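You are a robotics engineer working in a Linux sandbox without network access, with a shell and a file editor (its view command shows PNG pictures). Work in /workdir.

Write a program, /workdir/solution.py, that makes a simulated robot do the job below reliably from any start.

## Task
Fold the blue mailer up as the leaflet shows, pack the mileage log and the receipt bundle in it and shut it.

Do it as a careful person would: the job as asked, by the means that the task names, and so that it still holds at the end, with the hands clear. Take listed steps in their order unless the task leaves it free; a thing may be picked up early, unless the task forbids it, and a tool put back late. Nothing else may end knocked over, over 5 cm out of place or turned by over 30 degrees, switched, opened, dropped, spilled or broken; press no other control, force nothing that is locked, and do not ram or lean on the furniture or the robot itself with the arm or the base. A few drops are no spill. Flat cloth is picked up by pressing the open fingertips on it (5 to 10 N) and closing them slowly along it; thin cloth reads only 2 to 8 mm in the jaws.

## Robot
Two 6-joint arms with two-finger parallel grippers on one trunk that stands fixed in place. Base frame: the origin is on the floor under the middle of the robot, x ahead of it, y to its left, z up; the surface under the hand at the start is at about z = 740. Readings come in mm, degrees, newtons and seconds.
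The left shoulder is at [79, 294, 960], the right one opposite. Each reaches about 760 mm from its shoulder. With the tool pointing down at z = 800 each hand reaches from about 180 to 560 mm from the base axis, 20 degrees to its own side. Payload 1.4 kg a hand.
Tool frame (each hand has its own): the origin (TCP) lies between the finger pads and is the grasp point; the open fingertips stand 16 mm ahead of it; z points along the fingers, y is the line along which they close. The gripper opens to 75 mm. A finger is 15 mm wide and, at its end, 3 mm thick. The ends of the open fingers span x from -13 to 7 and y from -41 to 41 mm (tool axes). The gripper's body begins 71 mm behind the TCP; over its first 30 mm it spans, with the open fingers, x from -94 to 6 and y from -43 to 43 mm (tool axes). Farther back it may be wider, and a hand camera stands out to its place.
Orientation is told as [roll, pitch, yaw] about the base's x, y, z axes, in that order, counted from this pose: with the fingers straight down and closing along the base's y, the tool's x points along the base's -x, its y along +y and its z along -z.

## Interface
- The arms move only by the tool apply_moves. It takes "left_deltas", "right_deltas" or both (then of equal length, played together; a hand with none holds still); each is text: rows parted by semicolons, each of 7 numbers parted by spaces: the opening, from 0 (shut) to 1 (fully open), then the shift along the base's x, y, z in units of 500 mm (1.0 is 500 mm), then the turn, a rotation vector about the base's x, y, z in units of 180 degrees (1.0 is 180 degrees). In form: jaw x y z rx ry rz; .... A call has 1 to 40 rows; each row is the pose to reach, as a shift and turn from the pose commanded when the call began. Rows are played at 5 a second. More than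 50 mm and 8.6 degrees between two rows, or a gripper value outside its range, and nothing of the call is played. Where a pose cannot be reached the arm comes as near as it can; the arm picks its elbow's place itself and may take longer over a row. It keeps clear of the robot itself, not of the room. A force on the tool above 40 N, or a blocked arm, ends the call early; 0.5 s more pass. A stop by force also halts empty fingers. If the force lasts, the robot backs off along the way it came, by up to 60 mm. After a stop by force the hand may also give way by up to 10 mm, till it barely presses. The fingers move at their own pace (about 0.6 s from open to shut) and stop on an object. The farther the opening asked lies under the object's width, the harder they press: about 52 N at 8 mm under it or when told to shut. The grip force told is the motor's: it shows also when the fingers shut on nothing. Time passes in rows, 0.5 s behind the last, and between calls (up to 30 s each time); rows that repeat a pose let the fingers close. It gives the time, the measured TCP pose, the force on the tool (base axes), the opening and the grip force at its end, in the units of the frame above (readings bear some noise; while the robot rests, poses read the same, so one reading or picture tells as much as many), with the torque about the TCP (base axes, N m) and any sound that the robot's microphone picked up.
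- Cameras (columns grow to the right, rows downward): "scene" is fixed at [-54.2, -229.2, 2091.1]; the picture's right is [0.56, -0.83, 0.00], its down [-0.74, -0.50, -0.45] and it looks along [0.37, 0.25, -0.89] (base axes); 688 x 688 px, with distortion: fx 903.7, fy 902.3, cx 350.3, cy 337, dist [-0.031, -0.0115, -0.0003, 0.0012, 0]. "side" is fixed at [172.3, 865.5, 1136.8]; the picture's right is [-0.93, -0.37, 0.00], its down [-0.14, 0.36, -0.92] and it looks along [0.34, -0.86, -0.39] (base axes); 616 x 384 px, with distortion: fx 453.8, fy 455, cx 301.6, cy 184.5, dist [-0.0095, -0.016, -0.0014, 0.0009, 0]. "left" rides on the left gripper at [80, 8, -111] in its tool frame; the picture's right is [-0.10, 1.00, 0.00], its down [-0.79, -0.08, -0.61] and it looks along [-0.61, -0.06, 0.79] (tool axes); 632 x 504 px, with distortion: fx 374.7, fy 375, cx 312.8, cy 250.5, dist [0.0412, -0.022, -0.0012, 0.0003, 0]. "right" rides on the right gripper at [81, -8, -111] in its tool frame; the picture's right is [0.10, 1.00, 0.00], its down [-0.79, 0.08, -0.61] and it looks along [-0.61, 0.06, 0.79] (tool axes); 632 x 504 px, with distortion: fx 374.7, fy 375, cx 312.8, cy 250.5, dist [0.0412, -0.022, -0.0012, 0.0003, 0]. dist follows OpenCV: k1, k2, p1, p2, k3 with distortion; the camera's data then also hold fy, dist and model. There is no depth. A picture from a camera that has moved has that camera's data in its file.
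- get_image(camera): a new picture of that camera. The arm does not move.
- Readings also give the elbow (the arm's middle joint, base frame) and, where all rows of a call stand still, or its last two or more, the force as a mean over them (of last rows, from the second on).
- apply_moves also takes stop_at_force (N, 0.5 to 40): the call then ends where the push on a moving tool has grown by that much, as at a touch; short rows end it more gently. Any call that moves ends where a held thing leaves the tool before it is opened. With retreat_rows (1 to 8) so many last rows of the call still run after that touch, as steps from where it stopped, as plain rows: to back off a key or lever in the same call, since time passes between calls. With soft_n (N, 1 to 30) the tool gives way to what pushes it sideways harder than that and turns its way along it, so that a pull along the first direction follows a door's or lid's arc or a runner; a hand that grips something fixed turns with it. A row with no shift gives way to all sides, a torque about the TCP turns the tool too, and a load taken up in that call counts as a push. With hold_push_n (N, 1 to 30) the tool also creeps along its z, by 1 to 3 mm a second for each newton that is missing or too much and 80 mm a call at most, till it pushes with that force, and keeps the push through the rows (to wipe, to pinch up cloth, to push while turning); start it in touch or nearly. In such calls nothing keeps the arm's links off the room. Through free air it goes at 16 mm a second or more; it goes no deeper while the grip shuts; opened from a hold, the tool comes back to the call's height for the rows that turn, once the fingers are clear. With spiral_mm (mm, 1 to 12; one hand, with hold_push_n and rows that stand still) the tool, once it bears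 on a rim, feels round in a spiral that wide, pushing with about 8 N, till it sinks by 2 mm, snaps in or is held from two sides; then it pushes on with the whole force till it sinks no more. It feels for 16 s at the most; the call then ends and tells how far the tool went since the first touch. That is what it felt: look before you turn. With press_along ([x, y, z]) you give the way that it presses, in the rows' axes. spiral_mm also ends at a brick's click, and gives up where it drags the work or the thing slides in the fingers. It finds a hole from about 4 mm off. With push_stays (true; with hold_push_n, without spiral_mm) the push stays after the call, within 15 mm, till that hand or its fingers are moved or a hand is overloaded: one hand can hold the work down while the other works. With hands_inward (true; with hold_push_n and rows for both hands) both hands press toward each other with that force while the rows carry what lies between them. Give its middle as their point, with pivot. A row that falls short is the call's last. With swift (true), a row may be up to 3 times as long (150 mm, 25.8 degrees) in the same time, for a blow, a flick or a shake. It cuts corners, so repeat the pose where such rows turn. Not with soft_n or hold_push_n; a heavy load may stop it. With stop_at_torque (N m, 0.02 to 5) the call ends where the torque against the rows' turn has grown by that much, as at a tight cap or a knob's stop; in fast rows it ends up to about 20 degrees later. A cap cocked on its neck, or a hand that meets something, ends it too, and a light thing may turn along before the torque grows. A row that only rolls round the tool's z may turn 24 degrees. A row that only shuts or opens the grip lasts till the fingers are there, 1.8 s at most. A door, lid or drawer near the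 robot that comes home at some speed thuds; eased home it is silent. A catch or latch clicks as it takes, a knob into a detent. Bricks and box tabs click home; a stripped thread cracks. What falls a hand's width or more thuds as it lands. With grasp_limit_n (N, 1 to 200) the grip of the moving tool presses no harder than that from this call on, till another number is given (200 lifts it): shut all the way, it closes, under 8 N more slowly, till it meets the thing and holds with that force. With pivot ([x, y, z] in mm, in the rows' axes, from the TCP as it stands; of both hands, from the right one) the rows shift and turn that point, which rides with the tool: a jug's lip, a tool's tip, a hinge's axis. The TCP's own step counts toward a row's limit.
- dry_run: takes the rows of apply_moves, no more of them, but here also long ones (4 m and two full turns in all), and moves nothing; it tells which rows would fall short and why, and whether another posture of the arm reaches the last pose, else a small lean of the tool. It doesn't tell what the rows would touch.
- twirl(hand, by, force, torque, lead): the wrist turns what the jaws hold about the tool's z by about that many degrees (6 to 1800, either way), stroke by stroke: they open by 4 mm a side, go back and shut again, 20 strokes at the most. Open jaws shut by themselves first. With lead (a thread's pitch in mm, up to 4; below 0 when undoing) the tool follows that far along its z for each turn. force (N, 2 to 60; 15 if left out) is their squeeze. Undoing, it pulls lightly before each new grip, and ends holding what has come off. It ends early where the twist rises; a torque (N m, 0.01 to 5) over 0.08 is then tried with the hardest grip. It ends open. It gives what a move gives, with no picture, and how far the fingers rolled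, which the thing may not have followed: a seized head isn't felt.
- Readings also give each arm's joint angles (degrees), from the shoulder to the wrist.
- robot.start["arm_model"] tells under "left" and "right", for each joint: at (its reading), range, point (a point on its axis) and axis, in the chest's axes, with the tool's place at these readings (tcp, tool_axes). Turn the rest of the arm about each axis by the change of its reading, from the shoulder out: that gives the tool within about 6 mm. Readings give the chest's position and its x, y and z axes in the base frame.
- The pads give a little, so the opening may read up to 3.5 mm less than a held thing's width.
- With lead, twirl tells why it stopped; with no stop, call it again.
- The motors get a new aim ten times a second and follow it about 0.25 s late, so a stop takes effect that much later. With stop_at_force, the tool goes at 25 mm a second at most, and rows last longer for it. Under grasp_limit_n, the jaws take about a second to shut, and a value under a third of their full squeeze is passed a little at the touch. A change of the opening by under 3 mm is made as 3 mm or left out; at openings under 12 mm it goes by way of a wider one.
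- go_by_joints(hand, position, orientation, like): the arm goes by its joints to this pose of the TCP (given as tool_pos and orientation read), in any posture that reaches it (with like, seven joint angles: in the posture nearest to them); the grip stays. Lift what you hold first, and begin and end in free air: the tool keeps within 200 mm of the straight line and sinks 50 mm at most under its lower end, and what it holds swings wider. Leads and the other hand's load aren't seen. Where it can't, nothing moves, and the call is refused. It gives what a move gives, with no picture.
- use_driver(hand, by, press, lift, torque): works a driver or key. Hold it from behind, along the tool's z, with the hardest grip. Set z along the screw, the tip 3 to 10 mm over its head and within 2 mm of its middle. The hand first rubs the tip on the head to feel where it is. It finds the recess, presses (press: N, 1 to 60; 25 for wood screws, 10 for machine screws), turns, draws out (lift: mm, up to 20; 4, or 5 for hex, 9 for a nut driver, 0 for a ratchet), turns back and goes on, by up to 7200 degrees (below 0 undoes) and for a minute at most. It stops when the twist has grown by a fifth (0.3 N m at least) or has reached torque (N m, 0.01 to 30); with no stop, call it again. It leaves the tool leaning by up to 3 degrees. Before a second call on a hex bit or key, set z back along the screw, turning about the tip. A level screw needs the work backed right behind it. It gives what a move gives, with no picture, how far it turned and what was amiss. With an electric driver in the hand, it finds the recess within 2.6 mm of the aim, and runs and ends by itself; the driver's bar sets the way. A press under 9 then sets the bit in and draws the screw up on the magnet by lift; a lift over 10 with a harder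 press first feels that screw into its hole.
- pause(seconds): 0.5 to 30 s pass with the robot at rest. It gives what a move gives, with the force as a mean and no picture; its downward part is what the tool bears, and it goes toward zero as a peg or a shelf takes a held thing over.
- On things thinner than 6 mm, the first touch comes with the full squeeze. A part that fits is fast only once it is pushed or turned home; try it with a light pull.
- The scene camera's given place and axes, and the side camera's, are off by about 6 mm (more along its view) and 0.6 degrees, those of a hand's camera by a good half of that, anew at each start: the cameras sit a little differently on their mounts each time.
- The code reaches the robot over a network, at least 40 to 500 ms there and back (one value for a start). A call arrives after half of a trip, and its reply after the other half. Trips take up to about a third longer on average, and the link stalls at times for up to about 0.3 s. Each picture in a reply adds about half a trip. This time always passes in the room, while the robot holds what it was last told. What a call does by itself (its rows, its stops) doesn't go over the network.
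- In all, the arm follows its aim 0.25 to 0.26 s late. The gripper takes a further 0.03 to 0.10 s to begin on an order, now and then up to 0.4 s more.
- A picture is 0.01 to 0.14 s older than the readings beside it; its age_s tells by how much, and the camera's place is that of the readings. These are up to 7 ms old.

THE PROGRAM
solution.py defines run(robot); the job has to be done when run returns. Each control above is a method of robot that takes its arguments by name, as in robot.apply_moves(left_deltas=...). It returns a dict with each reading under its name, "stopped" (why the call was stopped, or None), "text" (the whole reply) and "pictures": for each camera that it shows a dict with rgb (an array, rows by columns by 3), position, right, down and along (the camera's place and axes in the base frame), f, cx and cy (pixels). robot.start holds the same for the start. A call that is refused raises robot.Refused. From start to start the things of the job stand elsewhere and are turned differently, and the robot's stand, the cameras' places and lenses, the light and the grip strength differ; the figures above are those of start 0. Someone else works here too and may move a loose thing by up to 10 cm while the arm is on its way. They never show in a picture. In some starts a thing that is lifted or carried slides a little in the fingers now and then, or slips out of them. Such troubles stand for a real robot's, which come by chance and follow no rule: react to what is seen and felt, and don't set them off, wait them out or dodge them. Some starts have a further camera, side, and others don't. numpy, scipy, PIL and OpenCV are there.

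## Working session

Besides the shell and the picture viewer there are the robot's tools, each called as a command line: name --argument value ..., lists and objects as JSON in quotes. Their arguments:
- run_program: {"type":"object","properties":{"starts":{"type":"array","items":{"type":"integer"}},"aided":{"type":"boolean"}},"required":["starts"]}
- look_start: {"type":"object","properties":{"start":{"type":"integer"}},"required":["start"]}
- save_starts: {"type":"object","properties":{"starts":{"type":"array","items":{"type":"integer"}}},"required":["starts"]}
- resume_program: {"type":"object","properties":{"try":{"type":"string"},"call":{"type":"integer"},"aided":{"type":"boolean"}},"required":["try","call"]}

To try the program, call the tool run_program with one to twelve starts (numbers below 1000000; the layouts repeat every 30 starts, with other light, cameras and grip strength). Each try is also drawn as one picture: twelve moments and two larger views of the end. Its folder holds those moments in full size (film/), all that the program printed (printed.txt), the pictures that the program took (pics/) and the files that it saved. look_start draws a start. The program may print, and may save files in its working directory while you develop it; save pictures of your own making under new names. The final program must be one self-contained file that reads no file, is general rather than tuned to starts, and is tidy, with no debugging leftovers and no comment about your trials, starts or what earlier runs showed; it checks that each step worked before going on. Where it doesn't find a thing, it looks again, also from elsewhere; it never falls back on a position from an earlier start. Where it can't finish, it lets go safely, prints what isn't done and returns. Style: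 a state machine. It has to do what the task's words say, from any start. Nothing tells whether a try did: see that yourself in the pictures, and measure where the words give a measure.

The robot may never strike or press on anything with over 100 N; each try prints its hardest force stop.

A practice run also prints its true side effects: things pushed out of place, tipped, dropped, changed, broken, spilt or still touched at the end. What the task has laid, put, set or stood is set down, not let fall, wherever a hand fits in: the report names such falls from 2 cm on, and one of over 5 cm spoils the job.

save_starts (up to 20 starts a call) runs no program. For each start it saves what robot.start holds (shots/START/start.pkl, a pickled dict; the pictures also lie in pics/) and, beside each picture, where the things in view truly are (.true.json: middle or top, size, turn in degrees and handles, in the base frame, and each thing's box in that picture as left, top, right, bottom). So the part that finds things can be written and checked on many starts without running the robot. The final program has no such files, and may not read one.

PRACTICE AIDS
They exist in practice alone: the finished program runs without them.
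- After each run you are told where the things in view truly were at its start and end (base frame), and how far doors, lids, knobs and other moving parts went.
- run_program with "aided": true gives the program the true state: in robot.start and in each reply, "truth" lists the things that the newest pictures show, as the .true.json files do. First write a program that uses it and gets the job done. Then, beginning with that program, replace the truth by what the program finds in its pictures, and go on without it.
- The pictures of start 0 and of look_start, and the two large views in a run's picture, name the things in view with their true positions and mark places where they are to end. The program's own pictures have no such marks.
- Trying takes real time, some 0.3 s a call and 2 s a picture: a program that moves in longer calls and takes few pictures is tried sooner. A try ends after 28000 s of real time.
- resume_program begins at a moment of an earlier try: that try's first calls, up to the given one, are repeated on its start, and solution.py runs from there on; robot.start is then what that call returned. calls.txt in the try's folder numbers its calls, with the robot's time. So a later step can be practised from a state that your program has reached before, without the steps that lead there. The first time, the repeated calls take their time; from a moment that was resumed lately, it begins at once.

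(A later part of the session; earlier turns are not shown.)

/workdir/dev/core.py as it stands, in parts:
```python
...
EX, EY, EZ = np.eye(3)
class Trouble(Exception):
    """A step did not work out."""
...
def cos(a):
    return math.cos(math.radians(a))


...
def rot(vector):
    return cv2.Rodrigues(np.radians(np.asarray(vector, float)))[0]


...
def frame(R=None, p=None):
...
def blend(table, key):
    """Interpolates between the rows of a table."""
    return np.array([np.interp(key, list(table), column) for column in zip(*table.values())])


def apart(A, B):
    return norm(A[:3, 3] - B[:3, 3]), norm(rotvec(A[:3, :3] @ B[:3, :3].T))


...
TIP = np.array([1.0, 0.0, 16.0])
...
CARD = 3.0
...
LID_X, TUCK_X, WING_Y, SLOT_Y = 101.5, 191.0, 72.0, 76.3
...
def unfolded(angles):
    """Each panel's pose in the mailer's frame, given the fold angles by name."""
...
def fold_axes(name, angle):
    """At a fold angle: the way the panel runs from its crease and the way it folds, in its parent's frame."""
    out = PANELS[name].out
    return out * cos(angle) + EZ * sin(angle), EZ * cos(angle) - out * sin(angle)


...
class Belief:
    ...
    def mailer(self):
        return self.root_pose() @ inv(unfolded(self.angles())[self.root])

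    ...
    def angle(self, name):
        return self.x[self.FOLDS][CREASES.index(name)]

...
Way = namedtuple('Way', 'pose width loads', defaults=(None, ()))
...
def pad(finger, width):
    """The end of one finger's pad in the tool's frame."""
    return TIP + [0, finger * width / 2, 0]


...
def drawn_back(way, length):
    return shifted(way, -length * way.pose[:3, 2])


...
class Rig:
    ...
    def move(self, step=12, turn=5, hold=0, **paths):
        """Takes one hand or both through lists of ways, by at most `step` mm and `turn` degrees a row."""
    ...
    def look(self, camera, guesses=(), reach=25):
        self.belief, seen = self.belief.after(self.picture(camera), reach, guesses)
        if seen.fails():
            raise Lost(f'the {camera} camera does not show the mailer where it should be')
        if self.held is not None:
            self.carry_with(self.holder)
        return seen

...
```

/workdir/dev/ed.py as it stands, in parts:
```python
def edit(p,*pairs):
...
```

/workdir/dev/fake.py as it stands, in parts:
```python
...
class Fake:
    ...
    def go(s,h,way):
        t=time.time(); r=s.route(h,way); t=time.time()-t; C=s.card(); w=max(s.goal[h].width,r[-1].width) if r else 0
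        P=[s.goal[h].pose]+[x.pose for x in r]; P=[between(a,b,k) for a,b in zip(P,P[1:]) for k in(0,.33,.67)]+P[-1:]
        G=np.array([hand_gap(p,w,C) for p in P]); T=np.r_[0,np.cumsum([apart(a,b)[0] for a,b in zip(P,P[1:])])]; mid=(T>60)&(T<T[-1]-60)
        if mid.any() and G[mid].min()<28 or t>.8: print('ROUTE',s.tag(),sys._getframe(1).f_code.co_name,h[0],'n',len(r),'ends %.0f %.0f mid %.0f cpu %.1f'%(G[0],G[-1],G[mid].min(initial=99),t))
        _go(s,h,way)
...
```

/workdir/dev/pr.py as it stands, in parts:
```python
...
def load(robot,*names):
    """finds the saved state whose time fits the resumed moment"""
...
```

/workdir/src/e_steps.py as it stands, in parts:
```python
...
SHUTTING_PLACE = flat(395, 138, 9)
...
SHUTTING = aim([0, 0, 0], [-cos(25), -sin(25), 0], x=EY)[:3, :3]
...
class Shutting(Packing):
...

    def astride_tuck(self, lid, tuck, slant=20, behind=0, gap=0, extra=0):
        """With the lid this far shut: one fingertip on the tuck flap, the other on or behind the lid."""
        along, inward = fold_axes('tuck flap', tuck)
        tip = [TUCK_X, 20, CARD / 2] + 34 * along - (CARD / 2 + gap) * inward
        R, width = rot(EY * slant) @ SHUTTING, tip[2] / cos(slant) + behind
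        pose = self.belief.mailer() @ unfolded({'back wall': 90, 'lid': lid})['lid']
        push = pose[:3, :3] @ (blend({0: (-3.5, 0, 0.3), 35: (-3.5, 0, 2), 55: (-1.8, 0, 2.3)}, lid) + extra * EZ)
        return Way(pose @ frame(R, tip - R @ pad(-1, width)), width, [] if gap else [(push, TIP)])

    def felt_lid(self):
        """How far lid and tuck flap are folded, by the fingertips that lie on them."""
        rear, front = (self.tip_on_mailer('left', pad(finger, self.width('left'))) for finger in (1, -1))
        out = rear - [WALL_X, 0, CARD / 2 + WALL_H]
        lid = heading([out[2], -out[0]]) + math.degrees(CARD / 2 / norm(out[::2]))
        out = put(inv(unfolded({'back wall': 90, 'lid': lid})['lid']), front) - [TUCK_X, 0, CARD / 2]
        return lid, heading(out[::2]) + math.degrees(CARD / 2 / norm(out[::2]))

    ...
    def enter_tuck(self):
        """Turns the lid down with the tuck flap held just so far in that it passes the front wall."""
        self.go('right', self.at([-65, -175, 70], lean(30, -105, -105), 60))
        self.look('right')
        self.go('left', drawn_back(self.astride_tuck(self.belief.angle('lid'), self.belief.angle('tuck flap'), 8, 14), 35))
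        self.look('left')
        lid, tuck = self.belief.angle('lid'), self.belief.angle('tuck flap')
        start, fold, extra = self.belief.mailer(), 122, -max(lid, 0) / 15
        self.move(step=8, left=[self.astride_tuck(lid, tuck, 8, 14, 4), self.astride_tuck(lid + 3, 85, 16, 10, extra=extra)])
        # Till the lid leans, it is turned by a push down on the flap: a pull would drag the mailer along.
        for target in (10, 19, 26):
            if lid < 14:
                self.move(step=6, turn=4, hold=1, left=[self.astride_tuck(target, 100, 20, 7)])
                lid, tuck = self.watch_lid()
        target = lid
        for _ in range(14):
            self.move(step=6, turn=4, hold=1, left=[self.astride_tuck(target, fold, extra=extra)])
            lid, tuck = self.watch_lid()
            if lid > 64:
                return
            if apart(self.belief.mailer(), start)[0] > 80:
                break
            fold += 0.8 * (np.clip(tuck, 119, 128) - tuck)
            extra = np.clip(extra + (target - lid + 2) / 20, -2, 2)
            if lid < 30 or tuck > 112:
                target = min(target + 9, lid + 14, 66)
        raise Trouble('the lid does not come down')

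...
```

resume_program --try "122_start36" --call 314 --aided true

```text
start 36: the program ran to its end; ended at 739 s after 42 calls; force stops 0; side effects: none; picture: runs/135_start36/film.png
truly, at the start (base frame, mm): blue mailer middle [276.0, 176.0, 741.0], turned -83.0 degrees; mileage log middle [407.0, -218.0, 752.0], turned 10.0 degrees; blue mailer inside top [280.0, 177.0, 743.0], turned -83.0 degrees; receipt bundle middle [417.0, -318.0, 752.0], turned 1.0 degrees; blue mailer back wall middle [349.0, 186.0, 741.0], turned to -0.0 degrees (shut 90.0, open 0.0); blue mailer lid middle [421.0, 195.0, 741.0], turned to -0.0 degrees (shut 90.0, open 0.0); blue mailer left back ear middle [335.0, 285.0, 741.0], turned to 0.0 degrees (shut 90.0, open 0.0); blue mailer left lid wing middle [410.0, 286.0, 741.0], turned to 0.0 degrees (shut 90.0, open 0.0); blue mailer right lid wing middle [433.0, 104.0, 741.0], turned to 0.0 degrees (shut 90.0, open 0.0); blue mailer right back ear middle [360.0, 86.0, 741.0], turned to 0.0 degrees (shut 90.0, open 0.0); blue mailer tuck flap middle [489.0, 203.0, 741.0], turned to -0.0 degrees (shut 90.0, open 0.0); blue mailer left outer wall middle [262.0, 287.0, 741.0], turned to -0.0 degrees (shut 90.0, open 0.0); blue mailer right outer wall middle [290.0, 66.0, 741.0], turned to -0.0 degrees (shut 90.0, open 0.0); blue mailer left wall top middle [258.0, 317.0, 741.0], turned to -0.0 degrees (shut 90.0, open 0.0); blue mailer front wall middle [203.0, 167.0, 741.0], turned to 0.0 degrees (shut 90.0, open 0.0); blue mailer right wall top middle [294.0, 36.0, 741.0], turned to -0.0 degrees (shut 90.0, open 0.0)
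truly, at the end (base frame, mm): blue mailer middle [391.0, 136.0, 741.0], turned -80.0 degrees; receipt bundle middle [395.0, 138.0, 767.0], turned 101.0 degrees; blue mailer left wall top middle [378.0, 215.0, 796.0], turned to 92.7 degrees (shut 90.0, open 0.0); records tray middle [412.0, -268.0, 745.0], turned 6.0 degrees; blue mailer left outer wall middle [377.0, 219.0, 769.0], turned to 89.5 degrees (shut 90.0, open 0.0); blue mailer left inner wall middle [379.0, 212.0, 769.0], turned to 86.6 degrees (shut 90.0, open 0.0); blue mailer left lid wing middle [381.0, 208.0, 775.0], turned to 89.3 degrees (shut 90.0, open 0.0); blue mailer lid middle [392.0, 136.0, 794.0], turned to 91.5 degrees (shut 90.0, open 0.0); blue mailer front wall middle [345.0, 128.0, 769.0], turned to 89.1 degrees (shut 90.0, open 0.0); blue mailer tuck flap middle [348.0, 129.0, 768.0], turned to 88.0 degrees (shut 90.0, open 0.0); blue mailer back wall middle [437.0, 144.0, 769.0], turned to 91.4 degrees (shut 90.0, open 0.0); blue mailer right wall top middle [405.0, 57.0, 796.0], turned to 94.7 degrees (shut 90.0, open 0.0); blue mailer right lid wing middle [405.0, 66.0, 775.0], turned to 90.8 degrees (shut 90.0, open 0.0); blue mailer right inner wall middle [404.0, 61.0, 769.0], turned to 84.5 degrees (shut 90.0, open 0.0); blue mailer right outer wall middle [406.0, 54.0, 769.0], turned to 89.5 degrees (shut 90.0, open 0.0)
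truly, parts that move: blue mailer back wall turns from 90 (shut) to 0 (open) degrees: -0 at the start, -0 to 91.4 on the way, 91.4 at the end; blue mailer lid turns from 90 (shut) to 0 (open) degrees: -0 at the start, -0.2 to 91.5 on the way, 91.5 at the end; blue mailer left back ear turns from 90 (shut) to 0 (open) degrees: 0 at the start, 0 to 89.4 on the way, 89.4 at the end; blue mailer left lid wing turns from 90 (shut) to 0 (open) degrees: 0 at the start, 0 to 89.3 on the way, 89.3 at the end; blue mailer right lid wing turns from 90 (shut) to 0 (open) degrees: 0 at the start, 0 to 90.8 on the way, 90.8 at the end; blue mailer right back ear turns from 90 (shut) to 0 (open) degrees: 0 at the start, 0 to 0 on the way, 0 at the end; blue mailer tuck flap turns from 90 (shut) to 0 (open) degrees: -0 at the start, -0 to 129.6 on the way, 88 at the end; blue mailer left outer wall turns from 90 (shut) to 0 (open) degrees: -0 at the start, -0 to 89.5 on the way, 89.5 at the end
```

resume_program --try "122_start37" --call 322 --aided true

```text
start 37: the program ran to its end; ended at 839 s after 39 calls; force stops 0; side effects: none; picture: runs/136_start37/film.png
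truly, at the start (base frame, mm): blue mailer middle [392.0, 230.0, 741.0], turned -62.0 degrees; mileage log middle [460.0, -196.0, 752.0], turned -175.0 degrees; blue mailer inside top [395.0, 232.0, 743.0], turned -62.0 degrees; receipt bundle middle [458.0, -96.0, 752.0], turned 176.0 degrees; blue mailer front wall middle [327.0, 196.0, 741.0], turned to 0.0 degrees (shut 90.0, open 0.0); blue mailer left front ear middle [281.0, 285.0, 741.0], turned to -0.0 degrees (shut 90.0, open 0.0); blue mailer left outer wall middle [340.0, 329.0, 741.0], turned to -0.0 degrees (shut 90.0, open 0.0); blue mailer right front ear middle [375.0, 108.0, 741.0], turned to -0.0 degrees (shut 90.0, open 0.0); blue mailer left wall top middle [325.0, 356.0, 741.0], turned to -0.0 degrees (shut 90.0, open 0.0); blue mailer back wall middle [457.0, 265.0, 741.0], turned to -0.0 degrees (shut 90.0, open 0.0); blue mailer left back ear middle [409.0, 353.0, 741.0], turned to 0.0 degrees (shut 90.0, open 0.0); blue mailer right outer wall middle [444.0, 132.0, 741.0], turned to -0.0 degrees (shut 90.0, open 0.0); blue mailer left inner wall middle [311.0, 382.0, 741.0], turned to -0.0 degrees (shut 90.0, open 0.0); blue mailer right wall top middle [458.0, 105.0, 741.0], turned to -0.0 degrees (shut 90.0, open 0.0); blue mailer right back ear middle [503.0, 176.0, 741.0], turned to 0.0 degrees (shut 90.0, open 0.0); blue mailer right inner wall middle [472.0, 79.0, 741.0], turned to -0.0 degrees (shut 90.0, open 0.0)
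truly, at the end (base frame, mm): blue mailer middle [421.0, 133.0, 741.0], turned -82.0 degrees; receipt bundle middle [425.0, 126.0, 767.0], turned -83.0 degrees; blue mailer left wall top middle [410.0, 212.0, 796.0], turned to 93.5 degrees (shut 90.0, open 0.0); blue mailer left outer wall middle [410.0, 216.0, 769.0], turned to 89.5 degrees (shut 90.0, open 0.0); blue mailer left inner wall middle [411.0, 208.0, 769.0], turned to 85.7 degrees (shut 90.0, open 0.0); blue mailer left lid wing middle [413.0, 203.0, 775.0], turned to 93.4 degrees (shut 90.0, open 0.0); blue mailer lid middle [422.0, 133.0, 794.0], turned to 91.5 degrees (shut 90.0, open 0.0); blue mailer front wall middle [375.0, 126.0, 769.0], turned to 89.1 degrees (shut 90.0, open 0.0); blue mailer tuck flap middle [378.0, 127.0, 768.0], turned to 88.0 degrees (shut 90.0, open 0.0); blue mailer back wall middle [467.0, 139.0, 769.0], turned to 91.4 degrees (shut 90.0, open 0.0); records tray middle [459.0, -146.0, 745.0], turned -179.0 degrees; blue mailer right wall top middle [432.0, 53.0, 796.0], turned to 94.5 degrees (shut 90.0, open 0.0); blue mailer right lid wing middle [432.0, 63.0, 775.0], turned to 93.1 degrees (shut 90.0, open 0.0); blue mailer right inner wall middle [432.0, 57.0, 769.0], turned to 84.7 degrees (shut 90.0, open 0.0); blue mailer right outer wall middle [433.0, 50.0, 769.0], turned to 89.5 degrees (shut 90.0, open 0.0)
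truly, parts that move: blue mailer front wall turns from 90 (shut) to 0 (open) degrees: 0 at the start, 0 to 89.9 on the way, 89.1 at the end; blue mailer left front ear turns from 90 (shut) to 0 (open) degrees: -0 at the start, -0 to -0 on the way, -0 at the end; blue mailer left outer wall turns from 90 (shut) to 0 (open) degrees: -0 at the start, -0 to 89.5 on the way, 89.5 at the end; blue mailer right front ear turns from 90 (shut) to 0 (open) degrees: -0 at the start, -0 to -0 on the way, -0 at the end; blue mailer left wall top turns from 90 (shut) to 0 (open) degrees: -0 at the start, -0 to 93.6 on the way, 93.5 at the end; blue mailer back wall turns from 90 (shut) to 0 (open) degrees: -0 at the start, -0 to 91.4 on the way, 91.4 at the end; blue mailer left back ear turns from 90 (shut) to 0 (open) degrees: 0 at the start, 0 to 89.4 on the way, 89.4 at the end; blue mailer right outer wall turns from 90 (shut) to 0 (open) degrees: -0 at the start, -0 to 89.5 on the way, 89.5 at the end
```

```bash
cd /workdir; ./last 2
```

```text
== 135_start36
  watch seen 13/98 true 14/99 [394.6 140.2] [393. 136.] w 44.3 F [0.4, 0.6, 3.2]
  watch seen 16/98 true 22/100 [395.2 140.4] [393. 136.] w 44.3 F [0.9, 0.1, 3.1]
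  watch seen 23/113 true 22/113 [395.4 140.6] [393. 136.] w 33.0 F [-2.8, -0.5, 4.2]
  watch seen 19/120 true 27/126 [395.6 140.6] [393. 136.] w 31.5 F [0.2, 0.6, 4.2]
  watch seen 35/126 true 34/129 [395.2 140.2] [393. 136.] w 31.5 F [0.4, -0.6, 4.9]
  watch seen 45/126 true 44/130 [395.2 140.3] [393. 136.] w 31.5 F [-0.8, 1.0, 3.5]
  watch seen 55/131 true 54/130 [393.5 139.5] [393. 136.] w 31.5 F [1.4, 0.3, 1.7]
  watch seen 61/127 true 60/129 [392.  139.5] [393. 136.] w 31.5 F [0.3, -0.2, 2.1]
  watch seen 66/126 true 68/128 [392.1 139.6] [393. 136.] w 31.7 F [-0.5, 0.2, 3.0]
[shut] t=738 box [391, 136, 741] 10 tilt 0 fw=89 bw=91 l=92 tf=88 llw=89 low=90 lwt=93 liw=87 rlw=91 row=90 rwt=95 riw=84
The mailer is folded, packed and shut.
== 136_start37
  watch seen 16/101 true 15/95 [391.3 135.2] [395. 134.] w 44.7 F [0.8, 0.4, 4.1]
  watch seen 23/111 true 22/110 [392.1 135.5] [395. 134.] w 33.2 F [0.0, 1.0, 5.2]
  watch seen 32/119 true 31/120 [392.8 136. ] [395. 134.] w 29.8 F [0.3, 0.3, 6.4]
  watch seen 43/121 true 42/122 [392.9 136.3] [395. 134.] w 29.8 F [-1.3, -0.5, 4.9]
  watch seen 53/122 true 51/123 [395.6 136.4] [398. 134.] w 29.8 F [-1.2, -0.7, 2.3]
  watch seen 59/122 true 58/122 [400.9 135.9] [403. 134.] w 29.8 F [-0.5, -0.6, 2.5]
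  watch seen 62/123 true 61/121 [410.4 134.6] [413. 133.] w 29.8 F [-1.1, 0.4, 1.9]
  watch seen 66/121 true 66/120 [421.2 133.7] [424. 132.] w 29.8 F [-1.9, -0.1, 1.9]
[shut] t=839 box [421, 133, 741] 8 tilt 0 fw=89 bw=91 l=92 tf=88 llw=93 low=90 lwt=94 liw=86 rlw=93 row=90 rwt=94 riw=85
The mailer is folded, packed and shut.
```

```bash
cd /workdir/dev; cat > exp.py <<'E'
from pr import *
def run(robot):
    g=load(robot,'122_start36','122_start37','122_start44','122_start40','122_start46')
    w=g.watch_lid; done=[]
    def watch_lid():
        r=w()
        if r[0]>48 and not done:
            done.append(1); raise Trouble('injected')
        return r
    g.watch_lid=watch_lid
    sv=g.save; g.save=lambda t: None if t.startswith('pre') and not done else sv(t)
    g.run(g.work)
E
```

```text
(no output)
```

resume_program --try "122_start36" --call 314 --aided true

```text
start 36: the program ran to its end; ended at 842 s after 130 calls; force stops 0; side effects: none; picture: runs/137_start36/film.png
truly, at the start (base frame, mm): blue mailer middle [276.0, 176.0, 741.0], turned -83.0 degrees; mileage log middle [407.0, -218.0, 752.0], turned 10.0 degrees; blue mailer inside top [280.0, 177.0, 743.0], turned -83.0 degrees; receipt bundle middle [417.0, -318.0, 752.0], turned 1.0 degrees; blue mailer back wall middle [349.0, 186.0, 741.0], turned to -0.0 degrees (shut 90.0, open 0.0); blue mailer lid middle [421.0, 195.0, 741.0], turned to -0.0 degrees (shut 90.0, open 0.0); blue mailer left back ear middle [335.0, 285.0, 741.0], turned to 0.0 degrees (shut 90.0, open 0.0); blue mailer left lid wing middle [410.0, 286.0, 741.0], turned to 0.0 degrees (shut 90.0, open 0.0); blue mailer right lid wing middle [433.0, 104.0, 741.0], turned to 0.0 degrees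 (shut 90.0, open 0.0); blue mailer right back ear middle [360.0, 86.0, 741.0], turned to 0.0 degrees (shut 90.0, open 0.0); blue mailer tuck flap middle [489.0, 203.0, 741.0], turned to -0.0 degrees (shut 90.0, open 0.0); blue mailer left outer wall middle [262.0, 287.0, 741.0], turned to -0.0 degrees (shut 90.0, open 0.0); blue mailer right outer wall middle [290.0, 66.0, 741.0], turned to -0.0 degrees (shut 90.0, open 0.0); blue mailer left wall top middle [258.0, 317.0, 741.0], turned to -0.0 degrees (shut 90.0, open 0.0); blue mailer front wall middle [203.0, 167.0, 741.0], turned to 0.0 degrees (shut 90.0, open 0.0); blue mailer right wall top middle [294.0, 36.0, 741.0], turned to -0.0 degrees (shut 90.0, open 0.0)
truly, at the end (base frame, mm): blue mailer middle [528.0, 113.0, 741.0], turned -84.0 degrees; records tray middle [412.0, -268.0, 745.0], turned 6.0 degrees; blue mailer left wall top middle [521.0, 193.0, 796.0], turned to 92.7 degrees (shut 90.0, open 0.0); blue mailer left outer wall middle [520.0, 196.0, 769.0], turned to 89.5 degrees (shut 90.0, open 0.0); blue mailer left inner wall middle [521.0, 189.0, 769.0], turned to 86.6 degrees (shut 90.0, open 0.0); blue mailer left lid wing middle [523.0, 185.0, 775.0], turned to 89.2 degrees (shut 90.0, open 0.0); blue mailer front wall middle [482.0, 108.0, 769.0], turned to 89.1 degrees (shut 90.0, open 0.0); blue mailer tuck flap middle [485.0, 109.0, 768.0], turned to 88.1 degrees (shut 90.0, open 0.0); blue mailer lid middle [529.0, 113.0, 794.0], turned to 91.4 degrees (shut 90.0, open 0.0)
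truly, parts that move: blue mailer back wall turns from 90 (shut) to 0 (open) degrees: -0 at the start, -0 to 91.4 on the way, 91.4 at the end; blue mailer lid turns from 90 (shut) to 0 (open) degrees: -0 at the start, -0.2 to 91.5 on the way, 91.4 at the end; blue mailer left back ear turns from 90 (shut) to 0 (open) degrees: 0 at the start, 0 to 89.4 on the way, 89.4 at the end; blue mailer left lid wing turns from 90 (shut) to 0 (open) degrees: 0 at the start, 0 to 89.3 on the way, 89.2 at the end; blue mailer right lid wing turns from 90 (shut) to 0 (open) degrees: 0 at the start, 0 to 90.8 on the way, 90.7 at the end; blue mailer right back ear turns from 90 (shut) to 0 (open) degrees: 0 at the start, 0 to 0 on the way, 0 at the end; blue mailer tuck flap turns from 90 (shut) to 0 (open) degrees: -0 at the start, -0 to 137 on the way, 88.1 at the end; blue mailer left outer wall turns from 90 (shut) to 0 (open) degrees: -0 at the start, -0 to 89.5 on the way, 89.5 at the end
```

resume_program --try "122_start37" --call 322 --aided true

```text
start 37: the program ran to its end; ended at 990 s after 123 calls; force stops 0; side effects: none; picture: runs/138_start37/film.png
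truly, at the start (base frame, mm): blue mailer middle [392.0, 230.0, 741.0], turned -62.0 degrees; mileage log middle [460.0, -196.0, 752.0], turned -175.0 degrees; blue mailer inside top [395.0, 232.0, 743.0], turned -62.0 degrees; receipt bundle middle [458.0, -96.0, 752.0], turned 176.0 degrees; blue mailer front wall middle [327.0, 196.0, 741.0], turned to 0.0 degrees (shut 90.0, open 0.0); blue mailer left front ear middle [281.0, 285.0, 741.0], turned to -0.0 degrees (shut 90.0, open 0.0); blue mailer left outer wall middle [340.0, 329.0, 741.0], turned to -0.0 degrees (shut 90.0, open 0.0); blue mailer right front ear middle [375.0, 108.0, 741.0], turned to -0.0 degrees (shut 90.0, open 0.0); blue mailer left wall top middle [325.0, 356.0, 741.0], turned to -0.0 degrees (shut 90.0, open 0.0); blue mailer back wall middle [457.0, 265.0, 741.0], turned to -0.0 degrees (shut 90.0, open 0.0); blue mailer left back ear middle [409.0, 353.0, 741.0], turned to 0.0 degrees (shut 90.0, open 0.0); blue mailer right outer wall middle [444.0, 132.0, 741.0], turned to -0.0 degrees (shut 90.0, open 0.0); blue mailer left inner wall middle [311.0, 382.0, 741.0], turned to -0.0 degrees (shut 90.0, open 0.0); blue mailer right wall top middle [458.0, 105.0, 741.0], turned to -0.0 degrees (shut 90.0, open 0.0); blue mailer right back ear middle [503.0, 176.0, 741.0], turned to 0.0 degrees (shut 90.0, open 0.0); blue mailer right inner wall middle [472.0, 79.0, 741.0], turned to -0.0 degrees (shut 90.0, open 0.0)
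truly, at the end (base frame, mm): blue mailer middle [600.0, 91.0, 741.0], turned -124.0 degrees; mileage log middle [595.0, 76.0, 751.0], turned -126.0 degrees; receipt bundle middle [591.0, 77.0, 767.0], turned -127.0 degrees; records tray middle [459.0, -146.0, 745.0], turned -179.0 degrees; blue mailer tuck flap middle [578.0, 106.0, 864.0], turned to 71.5 degrees (shut 90.0, open 0.0)
truly, parts that move: blue mailer front wall turns from 90 (shut) to 0 (open) degrees: 0 at the start, 0 to 89.9 on the way, 89.9 at the end; blue mailer left front ear turns from 90 (shut) to 0 (open) degrees: -0 at the start, -0 to 89.4 on the way, 89.4 at the end; blue mailer left outer wall turns from 90 (shut) to 0 (open) degrees: -0 at the start, -0 to 89.5 on the way, 89.5 at the end; blue mailer right front ear turns from 90 (shut) to 0 (open) degrees: -0 at the start, -0 to 89.4 on the way, 89.4 at the end; blue mailer left wall top turns from 90 (shut) to 0 (open) degrees: -0 at the start, -0 to 93.6 on the way, 93.5 at the end; blue mailer back wall turns from 90 (shut) to 0 (open) degrees: -0 at the start, -0 to 91.4 on the way, 90.1 at the end; blue mailer left back ear turns from 90 (shut) to 0 (open) degrees: 0 at the start, 0 to 89.4 on the way, 89.4 at the end; blue mailer right outer wall turns from 90 (shut) to 0 (open) degrees: -0 at the start, -0 to 89.5 on the way, 89.5 at the end
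```

```bash
cd /workdir; ./last 2
```

```text
== 137_start36
  watch seen 12/98 true 14/100 [394.6 140.2] [393. 136.] w 44.3 F [0.8, -0.5, 3.4]
  watch seen 19/97 true 20/100 [395.1 140.3] [393. 136.] w 44.3 F [0.8, 0.3, 2.7]
  watch seen 23/114 true 21/114 [394.9 140.3] [392. 136.] w 33.0 F [-1.3, 0.2, 4.8]
  watch seen 24/121 true 29/127 [395.1 140. ] [392. 136.] w 30.4 F [-2.0, 1.2, 4.6]
  watch seen 42/126 true 41/129 [394.5 139.7] [392. 136.] w 30.4 F [-0.6, 0.5, 3.9]
  watch seen 52/130 true 51/129 [393.3 139.4] [392. 136.] w 30.7 F [-0.3, -0.6, 4.9]
!! shut work work>work>shut_lid>enter_tuck>watch_lid call 337 snap 90
[TROUBLE] t=695 box [392, 136, 741] 9 tilt 0 fw=90 bw=91 l=51 tf=129 lfe=89 llw=89 low=90 lwt=93 liw=87 rfe=89 rlw=91 row=90 rwt=9
Trouble in trying to shut the lid: injected
  watch seen 37/105 true 38/103 [397.8 149.8] [395. 146.] w 32.8 F [-2.1, -0.2, 2.4]
  watch seen 39/112 true 40/110 [418.7 147.8] [417. 144.] w 28.3 F [-3.3, 0.2, 2.1]
  watch seen 45/120 true 46/117 [437.1 144.3] [437. 141.] w 26.7 F [-0.5, 0.6, 1.8]
  watch seen 50/123 true 50/118 [454.2 140.3] [455. 137.] w 26.7 F [-3.6, 0.2, 1.6]
  watch seen 53/121 true 53/121 [469.2 134.6] [470. 131.] w 26.7 F [-2.0, -0.3, 2.3]
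!! shut work work>work>shut_lid>enter_tuck call 368 snap 107
[TROUBLE] t=742 box [470, 131, 741] -13 tilt 0 fw=90 bw=91 l=53 tf=121 lfe=89 llw=89 low=90 lwt=93 liw=87 rlw=91 rwt=95 riw=84
Trouble in trying to shut the lid: the lid does not come down
  watch seen 37/104 true 39/100 [484.8 137. ] [485. 133.] w 32.8 F [-0.2, -1.5, 2.4]
  watch seen 40/119 true 41/115 [497.5 129. ] [497. 125.] w 27.3 F [-2.8, -1.0, 2.3]
  watch seen 37/121 true 47/125 [508.4 124.9] [508. 121.] w 27.3 F [-2.5, -0.3, 1.7]
  watch seen 49/124 true 51/128 [516.6 121.2] [516. 117.] w 27.3 F [-0.3, -0.1, 1.5]
  watch seen 53/129 true 55/133 [525.2 119.3] [525. 115.] w 27.3 F [-0.4, 0.6, 2.0]
  watch seen 49/133 true 55/137 [531.8 117.2] [531. 112.] w 27.3 F [-2.5, 0.3, 2.9]
  watch seen 55/131 true 57/134 [532.  117.1] [532. 112.] w 30.7 F [-2.6, 1.4, 3.2]
  watch seen 59/131 true 61/134 [531.9 117.1] [532. 112.] w 30.9 F [-0.3, 0.8, 2.6]
  watch seen 60/130 true 62/134 [531.8 117. ] [532. 112.] w 30.9 F [-1.5, 1.1, 3.9]
  watch seen 61/128 true 62/133 [531.9 117.1] [532. 112.] w 30.9 F [0.8, -0.4, 2.8]
  watch seen 63/127 true 63/132 [531.9 117.1] [532. 112.] w 31.1 F [0.0, -0.1, 2.4]
  watch seen 65/126 true 65/132 [531.6 117. ] [532. 112.] w 31.1 F [1.3, -0.5, 1.3]
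!! shut work work>work>shut_lid>view_lid>go call 426 snap 138
[TROUBLE] t=829 box [528, 113, 741] 6 tilt 0 fw=89 bw=91 l=91 tf=88 llw=89 low=90 lwt=93 liw=87 rfe=89 rlw=91 row=90 rwt=95 riw=84
Trouble in trying to shut the lid: the right hand finds no clear way to [487. -87. 907.]
!! shut work work>work>shut_lid>view_lid>go call 432 snap 142
[TROUBLE] t=835 box [528, 113, 741] 6 tilt 0 fw=89 l=91 tf=88 llw=89 low=90 lwt=93 liw=87
Trouble in trying to shut the lid: the right hand finds no clear way to [487. -87. 907.]
!! shut work work>work>shut_lid>view_lid>go call 438 snap 146
[TROUBLE] t=839 box [528, 113, 741] 6 tilt 0 fw=89 l=91 tf=88 llw=89 low=90 lwt=93 liw=87
Trouble in trying to shut the lid: the right hand finds no clear way to [487. -87. 907.]
Not done: shut the lid
== 138_start37
  watch seen 16/101 true 15/95 [391.4 135.3] [395. 134.] w 44.7 F [1.2, 0.1, 3.8]
  watch seen 22/112 true 22/111 [392.3 135.6] [395. 134.] w 32.1 F [0.9, 0.9, 4.6]
  watch seen 32/119 true 31/119 [393.1 136. ] [395. 134.] w 31.6 F [-0.4, -0.7, 3.5]
  watch seen 43/120 true 42/120 [393.2 136.2] [395. 134.] w 31.6 F [-0.5, -0.3, 4.0]
  watch seen 53/124 true 51/121 [394.3 136.4] [397. 134.] w 31.6 F [-0.5, -0.9, 2.0]
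!! shut work work>work>shut_lid>enter_tuck>watch_lid call 342 snap 88
[TROUBLE] t=789 box [397, 134, 741] 8 tilt 0 fw=90 bw=91 l=51 tf=121 lfe=89 llw=94 low=90 lwt=94 liw=86 rfe=89 rlw=93 rwt=94 riw=8
Trouble in trying to shut the lid: injected
  watch seen 43/93 true 41/94 [415.3 143.6] [416. 141.] w 33.3 F [0.7, -0.5, 1.7]
  watch seen 53/103 true 48/94 [444.  141.9] [447. 138.] w 15.8 F [-5.0, -0.5, 2.9]
  watch seen 56/127 true 53/84 [474.7 135.4] [487. 132.] w 18.9 F [-2.8, 0.2, 1.9]
!! shut work work>work>shut_lid>enter_tuck call 367 snap 101
[TROUBLE] t=839 box [487, 132, 741] -13 tilt 0 fw=90 bw=91 l=53 tf=84 llw=93 low=90 lwt=94 liw=86 rlw=93 row=90 rwt=94 riw=85
Trouble in trying to shut the lid: the lid does not come down
  watch seen 43/90 true 42/91 [500.4 140.5] [503. 133.] w 33.5 F [-2.4, 0.6, 1.1]
  watch seen 50/115 true 50/96 [527.2 134.8] [536. 122.] w 22.8 F [-1.1, -0.4, 1.7]
  watch seen 41/147 true 59/87 [530.9 137.7] [558. 112.] w 22.1 F [-0.1, -0.4, 1.8]
  watch seen 61/111 true 60/84 [549.2 134.3] [559. 112.] w 29.2 F [1.6, -0.4, 2.1]
  watch seen 49/129 true 58/86 [559.2 132.4] [573. 107.] w 26.4 F [-3.6, -0.3, 2.0]
!! shut work work>work>shut_lid>enter_tuck call 398 snap 118
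[TROUBLE] t=892 box [573, 107, 741] -34 tilt 0 fw=90 bw=91 l=58 tf=86 lfe=89 llw=93 low=90 lwt=94 liw=86 rlw=93 row=90 rwt=94
Trouble in trying to shut the lid: the lid does not come down
  watch seen 47/90 true 45/91 [581.8 118.3] [584. 108.] w 33.5 F [-2.6, 1.2, 1.6]
  watch seen 55/105 true 54/105 [597.3 101.1] [600.  91.] w 22.6 F [-4.7, 1.3, 2.3]
!! shut work work>work>shut_lid>enter_tuck>move>move>order_for call 420 snap 129
[TROUBLE] t=935 box [600, 91, 741] -34 tilt 0 fw=90 bw=90 l=54 tf=105 lfe=89 llw=93 low=90 lwt=94 liw=86 rlw=93 row=90 rwt=94
Trouble in trying to shut the lid: the left hand cannot reach [613. 122. 851.]
!! shut work work>work>shut_lid>enter_tuck>move>move>order_for call 436 snap 136
[TROUBLE] t=972 box [600, 91, 741] -34 tilt 0 fw=90 bw=90 l=38 tf=93 lfe=89 llw=93 low=90 lwt=94 liw=86 rlw=93 row=90 rwt=94 riw=8
Trouble in trying to shut the lid: the left hand cannot reach [605. 127. 858.]
Not done: shut the lid
```

```bash
cd /workdir/dev; cp ../src/e_steps.py e_steps_136.py; cat > t2.py <<'E'
import re
from ed import edit
s=open('../src/e_steps.py').read()
a=s.index("    def astride_tuck("); b=s.index("    def felt_lid(")
c=s.index("        self.go('left', drawn_back(self.astride_tuck("); d=s.index("        raise Trouble('the lid does not come down')")
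edit('e_steps.py',(s[a:b],'''    def astride_tuck(self, lid, tuck, behind=0, gap=0, effort=1, extra=0):
        """With the lid this far shut: one fingertip on the tuck flap, the other on or behind the lid."""
        along, inward = fold_axes('tuck flap', tuck)
        tip = [TUCK_X, 20, CARD / 2] + 34 * along - (CARD / 2 + gap) * inward
        slant = min(lid + 10, 90 - tuck / 2)
        R, width = rot(EY * slant) @ SHUTTING, tip[2] / cos(slant) + behind
        pose = self.belief.mailer() @ unfolded({'back wall': 90, 'lid': lid})['lid']
        push = pose[:3, :3] @ (effort * blend({0: (-3.5, 0, 0.3), 35: (-3.5, 0, 2), 55: (-1.8, 0, 2.3)}, lid) + extra * EZ)
        return Way(pose @ frame(R, tip - R @ pad(-1, width)), width, [] if gap else [(push, TIP)])

'''),(s[c:d],'''        self.go('left', drawn_back(self.astride_tuck(self.belief.angle('lid'), self.belief.angle('tuck flap'), 14, 4), 35))
        self.look('left')
        lid, tuck = self.belief.angle('lid'), self.belief.angle('tuck flap')
        effort = 1 if lid < 14 else 0.5  # creases that have been bent before give more easily
        self.move(step=8, left=[self.astride_tuck(lid, tuck, 14, 4), self.astride_tuck(lid + 3, 85, 8, 0, effort)])
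        # Till the lid leans, it is turned by a push down on the flap: a pull would drag the mailer along.
        for target in (10, 19, 26):
            if lid < 14:
                self.move(step=6, turn=4, hold=1, left=[self.astride_tuck(target, 100, 7)])
                lid, tuck = self.watch_lid()
        self.move(step=4, turn=4, left=[self.astride_tuck(lid, 102, effort=effort)])
        target, fold, extra = lid, 122, 0
        for _ in range(14):
            self.move(step=6, turn=4, hold=1, left=[self.astride_tuck(target, fold, effort=effort, extra=extra)])
            lid, tuck = self.watch_lid()
            if lid > 52 and tuck < 100 or apart(self.belief.mailer(), SHUTTING_PLACE)[0] > 110:
                break
            if lid > 64:
                return
            fold += 0.8 * (np.clip(tuck, 119, 128) - tuck)
            extra = np.clip(extra + (target - lid + 2) / 20, -1, 2)
            if lid < 30 or tuck > 112:
                target = min(target + 9, lid + 14, 66)
'''))
E
python3 t2.py; python3 mk.py; python3 fake.py 6 | tail -3 | cut -c1-200
```

```text
shut t=765 gap 555
The mailer is folded, packed and shut.
cpu 7.2
```

resume_program --try "122_start37" --call 322 --aided true

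```text
start 37: the program ran to its end; ended at 953 s after 114 calls; force stops 0; side effects: none; picture: runs/139_start37/film.png
truly, at the start (base frame, mm): blue mailer middle [392.0, 230.0, 741.0], turned -62.0 degrees; mileage log middle [460.0, -196.0, 752.0], turned -175.0 degrees; blue mailer inside top [395.0, 232.0, 743.0], turned -62.0 degrees; receipt bundle middle [458.0, -96.0, 752.0], turned 176.0 degrees; blue mailer front wall middle [327.0, 196.0, 741.0], turned to 0.0 degrees (shut 90.0, open 0.0); blue mailer left front ear middle [281.0, 285.0, 741.0], turned to -0.0 degrees (shut 90.0, open 0.0); blue mailer left outer wall middle [340.0, 329.0, 741.0], turned to -0.0 degrees (shut 90.0, open 0.0); blue mailer right front ear middle [375.0, 108.0, 741.0], turned to -0.0 degrees (shut 90.0, open 0.0); blue mailer left wall top middle [325.0, 356.0, 741.0], turned to -0.0 degrees (shut 90.0, open 0.0); blue mailer back wall middle [457.0, 265.0, 741.0], turned to -0.0 degrees (shut 90.0, open 0.0); blue mailer left back ear middle [409.0, 353.0, 741.0], turned to 0.0 degrees (shut 90.0, open 0.0); blue mailer right outer wall middle [444.0, 132.0, 741.0], turned to -0.0 degrees (shut 90.0, open 0.0); blue mailer left inner wall middle [311.0, 382.0, 741.0], turned to -0.0 degrees (shut 90.0, open 0.0); blue mailer right wall top middle [458.0, 105.0, 741.0], turned to -0.0 degrees (shut 90.0, open 0.0); blue mailer right back ear middle [503.0, 176.0, 741.0], turned to 0.0 degrees (shut 90.0, open 0.0); blue mailer right inner wall middle [472.0, 79.0, 741.0], turned to -0.0 degrees (shut 90.0, open 0.0)
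truly, at the end (base frame, mm): blue mailer middle [519.0, 122.0, 741.0], turned -92.0 degrees; mileage log middle [520.0, 115.0, 751.0], turned -93.0 degrees; receipt bundle middle [516.0, 114.0, 767.0], turned -94.0 degrees; blue mailer left lid wing middle [524.0, 192.0, 818.0], turned to 93.4 degrees (shut 90.0, open 0.0); blue mailer left wall top middle [522.0, 202.0, 796.0], turned to 93.5 degrees (shut 90.0, open 0.0); blue mailer left outer wall middle [522.0, 205.0, 769.0], turned to 89.5 degrees (shut 90.0, open 0.0); blue mailer left inner wall middle [522.0, 198.0, 769.0], turned to 85.7 degrees (shut 90.0, open 0.0); blue mailer tuck flap middle [486.0, 123.0, 855.0], turned to 75.5 degrees (shut 90.0, open 0.0); records tray middle [459.0, -146.0, 745.0], turned -179.0 degrees; blue mailer front wall middle [473.0, 123.0, 769.0], turned to 89.8 degrees (shut 90.0, open 0.0); blue mailer lid middle [536.0, 121.0, 831.0], turned to 39.0 degrees (shut 90.0, open 0.0)
truly, parts that move: blue mailer front wall turns from 90 (shut) to 0 (open) degrees: 0 at the start, 0 to 89.9 on the way, 89.8 at the end; blue mailer left front ear turns from 90 (shut) to 0 (open) degrees: -0 at the start, -0 to 89.4 on the way, 89.4 at the end; blue mailer left outer wall turns from 90 (shut) to 0 (open) degrees: -0 at the start, -0 to 89.5 on the way, 89.5 at the end; blue mailer right front ear turns from 90 (shut) to 0 (open) degrees: -0 at the start, -0 to 89.4 on the way, 89.4 at the end; blue mailer left wall top turns from 90 (shut) to 0 (open) degrees: -0 at the start, -0 to 93.6 on the way, 93.5 at the end; blue mailer back wall turns from 90 (shut) to 0 (open) degrees: -0 at the start, -0 to 91.4 on the way, 90.8 at the end; blue mailer left back ear turns from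 90 (shut) to 0 (open) degrees: 0 at the start, 0 to 89.4 on the way, 89.4 at the end; blue mailer right outer wall turns from 90 (shut) to 0 (open) degrees: -0 at the start, -0 to 89.5 on the way, 89.5 at the end
```

```bash
cd /workdir; ./last 1
```

```text
== 139_start37
  watch seen 16/102 true 15/97 [391.4 135.2] [395. 134.] w 43.5 F [4.6, -1.3, 4.2]
  watch seen 21/111 true 20/109 [392.1 135.4] [395. 134.] w 33.2 F [-2.5, 1.0, 4.4]
  watch seen 32/122 true 30/124 [392.7 135.6] [395. 134.] w 30.8 F [0.3, -0.4, 4.6]
  watch seen 41/123 true 40/125 [392.9 135.9] [395. 134.] w 30.6 F [-0.9, 0.2, 5.7]
  watch seen 52/125 true 50/125 [394.1 135.8] [396. 134.] w 30.6 F [-0.5, -0.6, 4.6]
!! shut work work>work>shut_lid>enter_tuck>watch_lid call 343 snap 88
[TROUBLE] t=791 box [396, 134, 741] 8 tilt 0 fw=90 bw=91 l=50 tf=125 lfe=89 llw=94 low=90 lwt=94 liw=86 rfe=89 rlw=93 row=90 rwt=9
Trouble in trying to shut the lid: injected
  watch seen 37/105 true 39/103 [400.4 137.7] [402. 135.] w 35.5 F [0.1, -0.4, 1.9]
  watch seen 39/117 true 41/115 [410.9 137.7] [412. 135.] w 29.1 F [-0.3, -0.2, 3.4]
  watch seen 45/116 true 47/112 [425.9 136.5] [427. 134.] w 29.1 F [-0.4, 0.2, 2.6]
  watch seen 53/120 true 51/118 [441.6 134.5] [443. 132.] w 27.7 F [-0.8, -0.7, 2.0]
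  watch seen 56/120 true 55/118 [457.1 132.7] [459. 129.] w 27.7 F [-2.0, 1.0, 3.0]
  watch seen 62/116 true 61/117 [474.4 129.9] [477. 126.] w 27.9 F [0.4, 0.0, 0.5]
   >> 850.4 ['stopped in row 4 (left hand): LEFT']
  watch seen 62/117 true 62/119 [494.4 126.3] [497. 122.] w 26.5 F [-0.3, -0.3, 1.7]
  watch seen 67/122 true 67/120 [510.5 123.5] [513. 118.] w 23.5 F [-2.1, 0.4, 2.2]
!! shut work work>work>shut_lid>enter_tuck call 385 snap 111
[TROUBLE] t=854 box [514, 118, 741] -3 tilt 0 fw=90 bw=91 l=67 tf=120 lfe=89 llw=93 low=90 lwt=94 liw=86 rlw=93 row=90 rwt=94 riw=
Trouble in trying to shut the lid: the lid does not come down
  watch seen 56/98 true 56/98 [512.8 127.9] [515. 122.] w 35.7 F [0.4, -0.6, 0.9]
!! shut work work>work>shut_lid>enter_tuck call 407 snap 120
[TROUBLE] t=896 box [515, 122, 741] -2 tilt 0 fw=90 bw=91 l=56 tf=98 lfe=89 llw=93 low=90 lwt=94 liw=86 rlw=93 row=90 rwt=94
Trouble in trying to shut the lid: the lid does not come down
!! shut work work>work>shut_lid>enter_tuck>go call 420 snap 126
[TROUBLE] t=923 box [519, 122, 741] -2 tilt 0 fw=90 bw=91 l=39 tf=76 llw=93 low=90 lwt=94 liw=86 rlw=93 row=90 rwt=94 riw=85
Trouble in trying to shut the lid: the left hand finds no clear way to [516. 169. 896.]
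!! shut work work>work>shut_lid>enter_tuck>go call 430 snap 132
[TROUBLE] t=943 box [519, 122, 741] -2 tilt 0 fw=90 bw=91 l=39 tf=76 llw=93 low=90 lwt=94 liw=86 rlw=93 row=90 rwt=94 riw=85
Trouble in trying to shut the lid: the left hand finds no clear way to [514. 168. 895.]
Not done: shut the lid
```

```bash
cd /workdir/dev; cat > t2.py <<'E'
from ed import edit
edit('e_steps.py',('''            self.move(step=6, turn=4, hold=1, left=[self.astride_tuck(target, fold, effort=effort, extra=extra)])
            lid, tuck = self.watch_lid()
            if lid > 52 and tuck < 100 or apart(self.belief.mailer(), SHUTTING_PLACE)[0] > 110:
                break
            if lid > 64:
                return
            fold += 0.8 * (np.clip(tuck, 119, 128) - tuck)
            extra = np.clip(extra + (target - lid + 2) / 20, -1, 2)
''','''            before = self.belief.mailer()
            self.move(step=6, turn=4, hold=1, left=[self.astride_tuck(target, fold, effort=effort, extra=extra)])
            lid, tuck = self.watch_lid()
            if lid > 64 and tuck > 100:
                return
            if lid > 52 and tuck < 100 or apart(self.belief.mailer(), SHUTTING_PLACE)[0] > 110:
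                break
            slid_back = (inv(before) @ self.belief.mailer())[0, 3]
            fold += 0.8 * (np.clip(tuck, 119, 128) - tuck)
            extra = np.clip(extra + (target - lid + 2) / 20 + slid_back / 7, -1, 4)
'''))
E
python3 t2.py; python3 mk.py
```

```text
(no output)
```

resume_program --try "122_start37" --call 322 --aided true

```text
start 37: the program ran to its end; ended at 971 s after 112 calls; force stops 0; side effects: none; picture: runs/140_start37/film.png
truly, at the start (base frame, mm): blue mailer middle [392.0, 230.0, 741.0], turned -62.0 degrees; mileage log middle [460.0, -196.0, 752.0], turned -175.0 degrees; blue mailer inside top [395.0, 232.0, 743.0], turned -62.0 degrees; receipt bundle middle [458.0, -96.0, 752.0], turned 176.0 degrees; blue mailer front wall middle [327.0, 196.0, 741.0], turned to 0.0 degrees (shut 90.0, open 0.0); blue mailer left front ear middle [281.0, 285.0, 741.0], turned to -0.0 degrees (shut 90.0, open 0.0); blue mailer left outer wall middle [340.0, 329.0, 741.0], turned to -0.0 degrees (shut 90.0, open 0.0); blue mailer right front ear middle [375.0, 108.0, 741.0], turned to -0.0 degrees (shut 90.0, open 0.0); blue mailer left wall top middle [325.0, 356.0, 741.0], turned to -0.0 degrees (shut 90.0, open 0.0); blue mailer back wall middle [457.0, 265.0, 741.0], turned to -0.0 degrees (shut 90.0, open 0.0); blue mailer left back ear middle [409.0, 353.0, 741.0], turned to 0.0 degrees (shut 90.0, open 0.0); blue mailer right outer wall middle [444.0, 132.0, 741.0], turned to -0.0 degrees (shut 90.0, open 0.0); blue mailer left inner wall middle [311.0, 382.0, 741.0], turned to -0.0 degrees (shut 90.0, open 0.0); blue mailer right wall top middle [458.0, 105.0, 741.0], turned to -0.0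 degrees (shut 90.0, open 0.0); blue mailer right back ear middle [503.0, 176.0, 741.0], turned to 0.0 degrees (shut 90.0, open 0.0); blue mailer right inner wall middle [472.0, 79.0, 741.0], turned to -0.0 degrees (shut 90.0, open 0.0)
truly, at the end (base frame, mm): blue mailer middle [505.0, 123.0, 741.0], turned -101.0 degrees; mileage log middle [508.0, 116.0, 751.0], turned -100.0 degrees; receipt bundle middle [502.0, 115.0, 767.0], turned -101.0 degrees; blue mailer left front ear middle [495.0, 207.0, 767.0], turned to 89.4 degrees (shut 90.0, open 0.0); blue mailer left lid wing middle [523.0, 192.0, 822.0], turned to 93.4 degrees (shut 90.0, open 0.0); blue mailer left wall top middle [521.0, 202.0, 796.0], turned to 93.5 degrees (shut 90.0, open 0.0); blue mailer tuck flap middle [477.0, 129.0, 863.0], turned to 70.5 degrees (shut 90.0, open 0.0); blue mailer left outer wall middle [522.0, 205.0, 769.0], turned to 89.5 degrees (shut 90.0, open 0.0); blue mailer left inner wall middle [520.0, 198.0, 769.0], turned to 85.7 degrees (shut 90.0, open 0.0); blue mailer front wall middle [460.0, 132.0, 769.0], turned to 89.9 degrees (shut 90.0, open 0.0); records tray middle [459.0, -146.0, 745.0], turned -179.0 degrees; blue mailer lid middle [525.0, 119.0, 833.0], turned to 34.7 degrees (shut 90.0, open 0.0); blue mailer right lid wing middle [496.0, 53.0, 822.0], turned to 93.1 degrees (shut 90.0, open 0.0); blue mailer back wall middle [551.0, 114.0, 769.0], turned to 90.7 degrees (shut 90.0, open 0.0)
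truly, parts that move: blue mailer front wall turns from 90 (shut) to 0 (open) degrees: 0 at the start, 0 to 89.9 on the way, 89.9 at the end; blue mailer left front ear turns from 90 (shut) to 0 (open) degrees: -0 at the start, -0 to 89.4 on the way, 89.4 at the end; blue mailer left outer wall turns from 90 (shut) to 0 (open) degrees: -0 at the start, -0 to 89.5 on the way, 89.5 at the end; blue mailer right front ear turns from 90 (shut) to 0 (open) degrees: -0 at the start, -0 to 89.4 on the way, 89.4 at the end; blue mailer left wall top turns from 90 (shut) to 0 (open) degrees: -0 at the start, -0 to 93.6 on the way, 93.5 at the end; blue mailer back wall turns from 90 (shut) to 0 (open) degrees: -0 at the start, -0 to 91.4 on the way, 90.7 at the end; blue mailer left back ear turns from 90 (shut) to 0 (open) degrees: 0 at the start, 0 to 89.4 on the way, 89.4 at the end; blue mailer right outer wall turns from 90 (shut) to 0 (open) degrees: -0 at the start, -0 to 89.5 on the way, 89.5 at the end
```

resume_program --try "122_start36" --call 314 --aided true

```text
start 36: the program ran to its end; ended at 896 s after 158 calls; force stops 0; side effects: none; picture: runs/141_start36/film.png
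truly, at the start (base frame, mm): blue mailer middle [276.0, 176.0, 741.0], turned -83.0 degrees; mileage log middle [407.0, -218.0, 752.0], turned 10.0 degrees; blue mailer inside top [280.0, 177.0, 743.0], turned -83.0 degrees; receipt bundle middle [417.0, -318.0, 752.0], turned 1.0 degrees; blue mailer back wall middle [349.0, 186.0, 741.0], turned to -0.0 degrees (shut 90.0, open 0.0); blue mailer lid middle [421.0, 195.0, 741.0], turned to -0.0 degrees (shut 90.0, open 0.0); blue mailer left back ear middle [335.0, 285.0, 741.0], turned to 0.0 degrees (shut 90.0, open 0.0); blue mailer left lid wing middle [410.0, 286.0, 741.0], turned to 0.0 degrees (shut 90.0, open 0.0); blue mailer right lid wing middle [433.0, 104.0, 741.0], turned to 0.0 degrees (shut 90.0, open 0.0); blue mailer right back ear middle [360.0, 86.0, 741.0], turned to 0.0 degrees (shut 90.0, open 0.0); blue mailer tuck flap middle [489.0, 203.0, 741.0], turned to -0.0 degrees (shut 90.0, open 0.0); blue mailer left outer wall middle [262.0, 287.0, 741.0], turned to -0.0 degrees (shut 90.0, open 0.0); blue mailer right outer wall middle [290.0, 66.0, 741.0], turned to -0.0 degrees (shut 90.0, open 0.0); blue mailer left wall top middle [258.0, 317.0, 741.0], turned to -0.0 degrees (shut 90.0, open 0.0); blue mailer front wall middle [203.0, 167.0, 741.0], turned to 0.0 degrees (shut 90.0, open 0.0); blue mailer right wall top middle [294.0, 36.0, 741.0], turned to -0.0 degrees (shut 90.0, open 0.0)
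truly, at the end (base frame, mm): blue mailer middle [230.0, 102.0, 741.0], turned -74.0 degrees; mileage log middle [248.0, 108.0, 751.0], turned 106.0 degrees; blue mailer inside top [234.0, 103.0, 743.0], turned -74.0 degrees; receipt bundle middle [248.0, 111.0, 767.0], turned 106.0 degrees; blue mailer left lid wing middle [236.0, 179.0, 842.0], turned to 89.2 degrees (shut 90.0, open 0.0); records tray middle [412.0, -268.0, 745.0], turned 6.0 degrees; blue mailer left wall top middle [208.0, 179.0, 796.0], turned to 92.6 degrees (shut 90.0, open 0.0); blue mailer left outer wall middle [207.0, 182.0, 769.0], turned to 89.5 degrees (shut 90.0, open 0.0); blue mailer left inner wall middle [209.0, 175.0, 770.0], turned to 86.7 degrees (shut 90.0, open 0.0); blue mailer tuck flap middle [253.0, 108.0, 892.0], turned to 76.5 degrees (shut 90.0, open 0.0); blue mailer lid middle [275.0, 115.0, 841.0], turned to -0.3 degrees (shut 90.0, open 0.0); blue mailer back wall middle [275.0, 114.0, 769.0], turned to 89.8 degrees (shut 90.0, open 0.0); blue mailer front wall middle [185.0, 89.0, 769.0], turned to 89.7 degrees (shut 90.0, open 0.0); blue mailer right lid wing middle [276.0, 40.0, 842.0], turned to 90.7 degrees (shut 90.0, open 0.0); blue mailer right wall top middle [252.0, 25.0, 796.0], turned to 94.7 degrees (shut 90.0, open 0.0); blue mailer right inner wall middle [251.0, 28.0, 769.0], turned to 84.6 degrees (shut 90.0, open 0.0)
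truly, parts that move: blue mailer back wall turns from 90 (shut) to 0 (open) degrees: -0 at the start, -0 to 91.4 on the way, 89.8 at the end; blue mailer lid turns from 90 (shut) to 0 (open) degrees: -0 at the start, -2.7 to 13.9 on the way, -0.3 at the end; blue mailer left back ear turns from 90 (shut) to 0 (open) degrees: 0 at the start, 0 to 89.4 on the way, 89.4 at the end; blue mailer left lid wing turns from 90 (shut) to 0 (open) degrees: 0 at the start, 0 to 89.3 on the way, 89.2 at the end; blue mailer right lid wing turns from 90 (shut) to 0 (open) degrees: 0 at the start, 0 to 90.8 on the way, 90.7 at the end; blue mailer right back ear turns from 90 (shut) to 0 (open) degrees: 0 at the start, 0 to 0 on the way, 0 at the end; blue mailer tuck flap turns from 90 (shut) to 0 (open) degrees: -0 at the start, -0 to 139.4 on the way, 76.5 at the end; blue mailer left outer wall turns from 90 (shut) to 0 (open) degrees: -0 at the start, -0 to 89.5 on the way, 89.5 at the end
```

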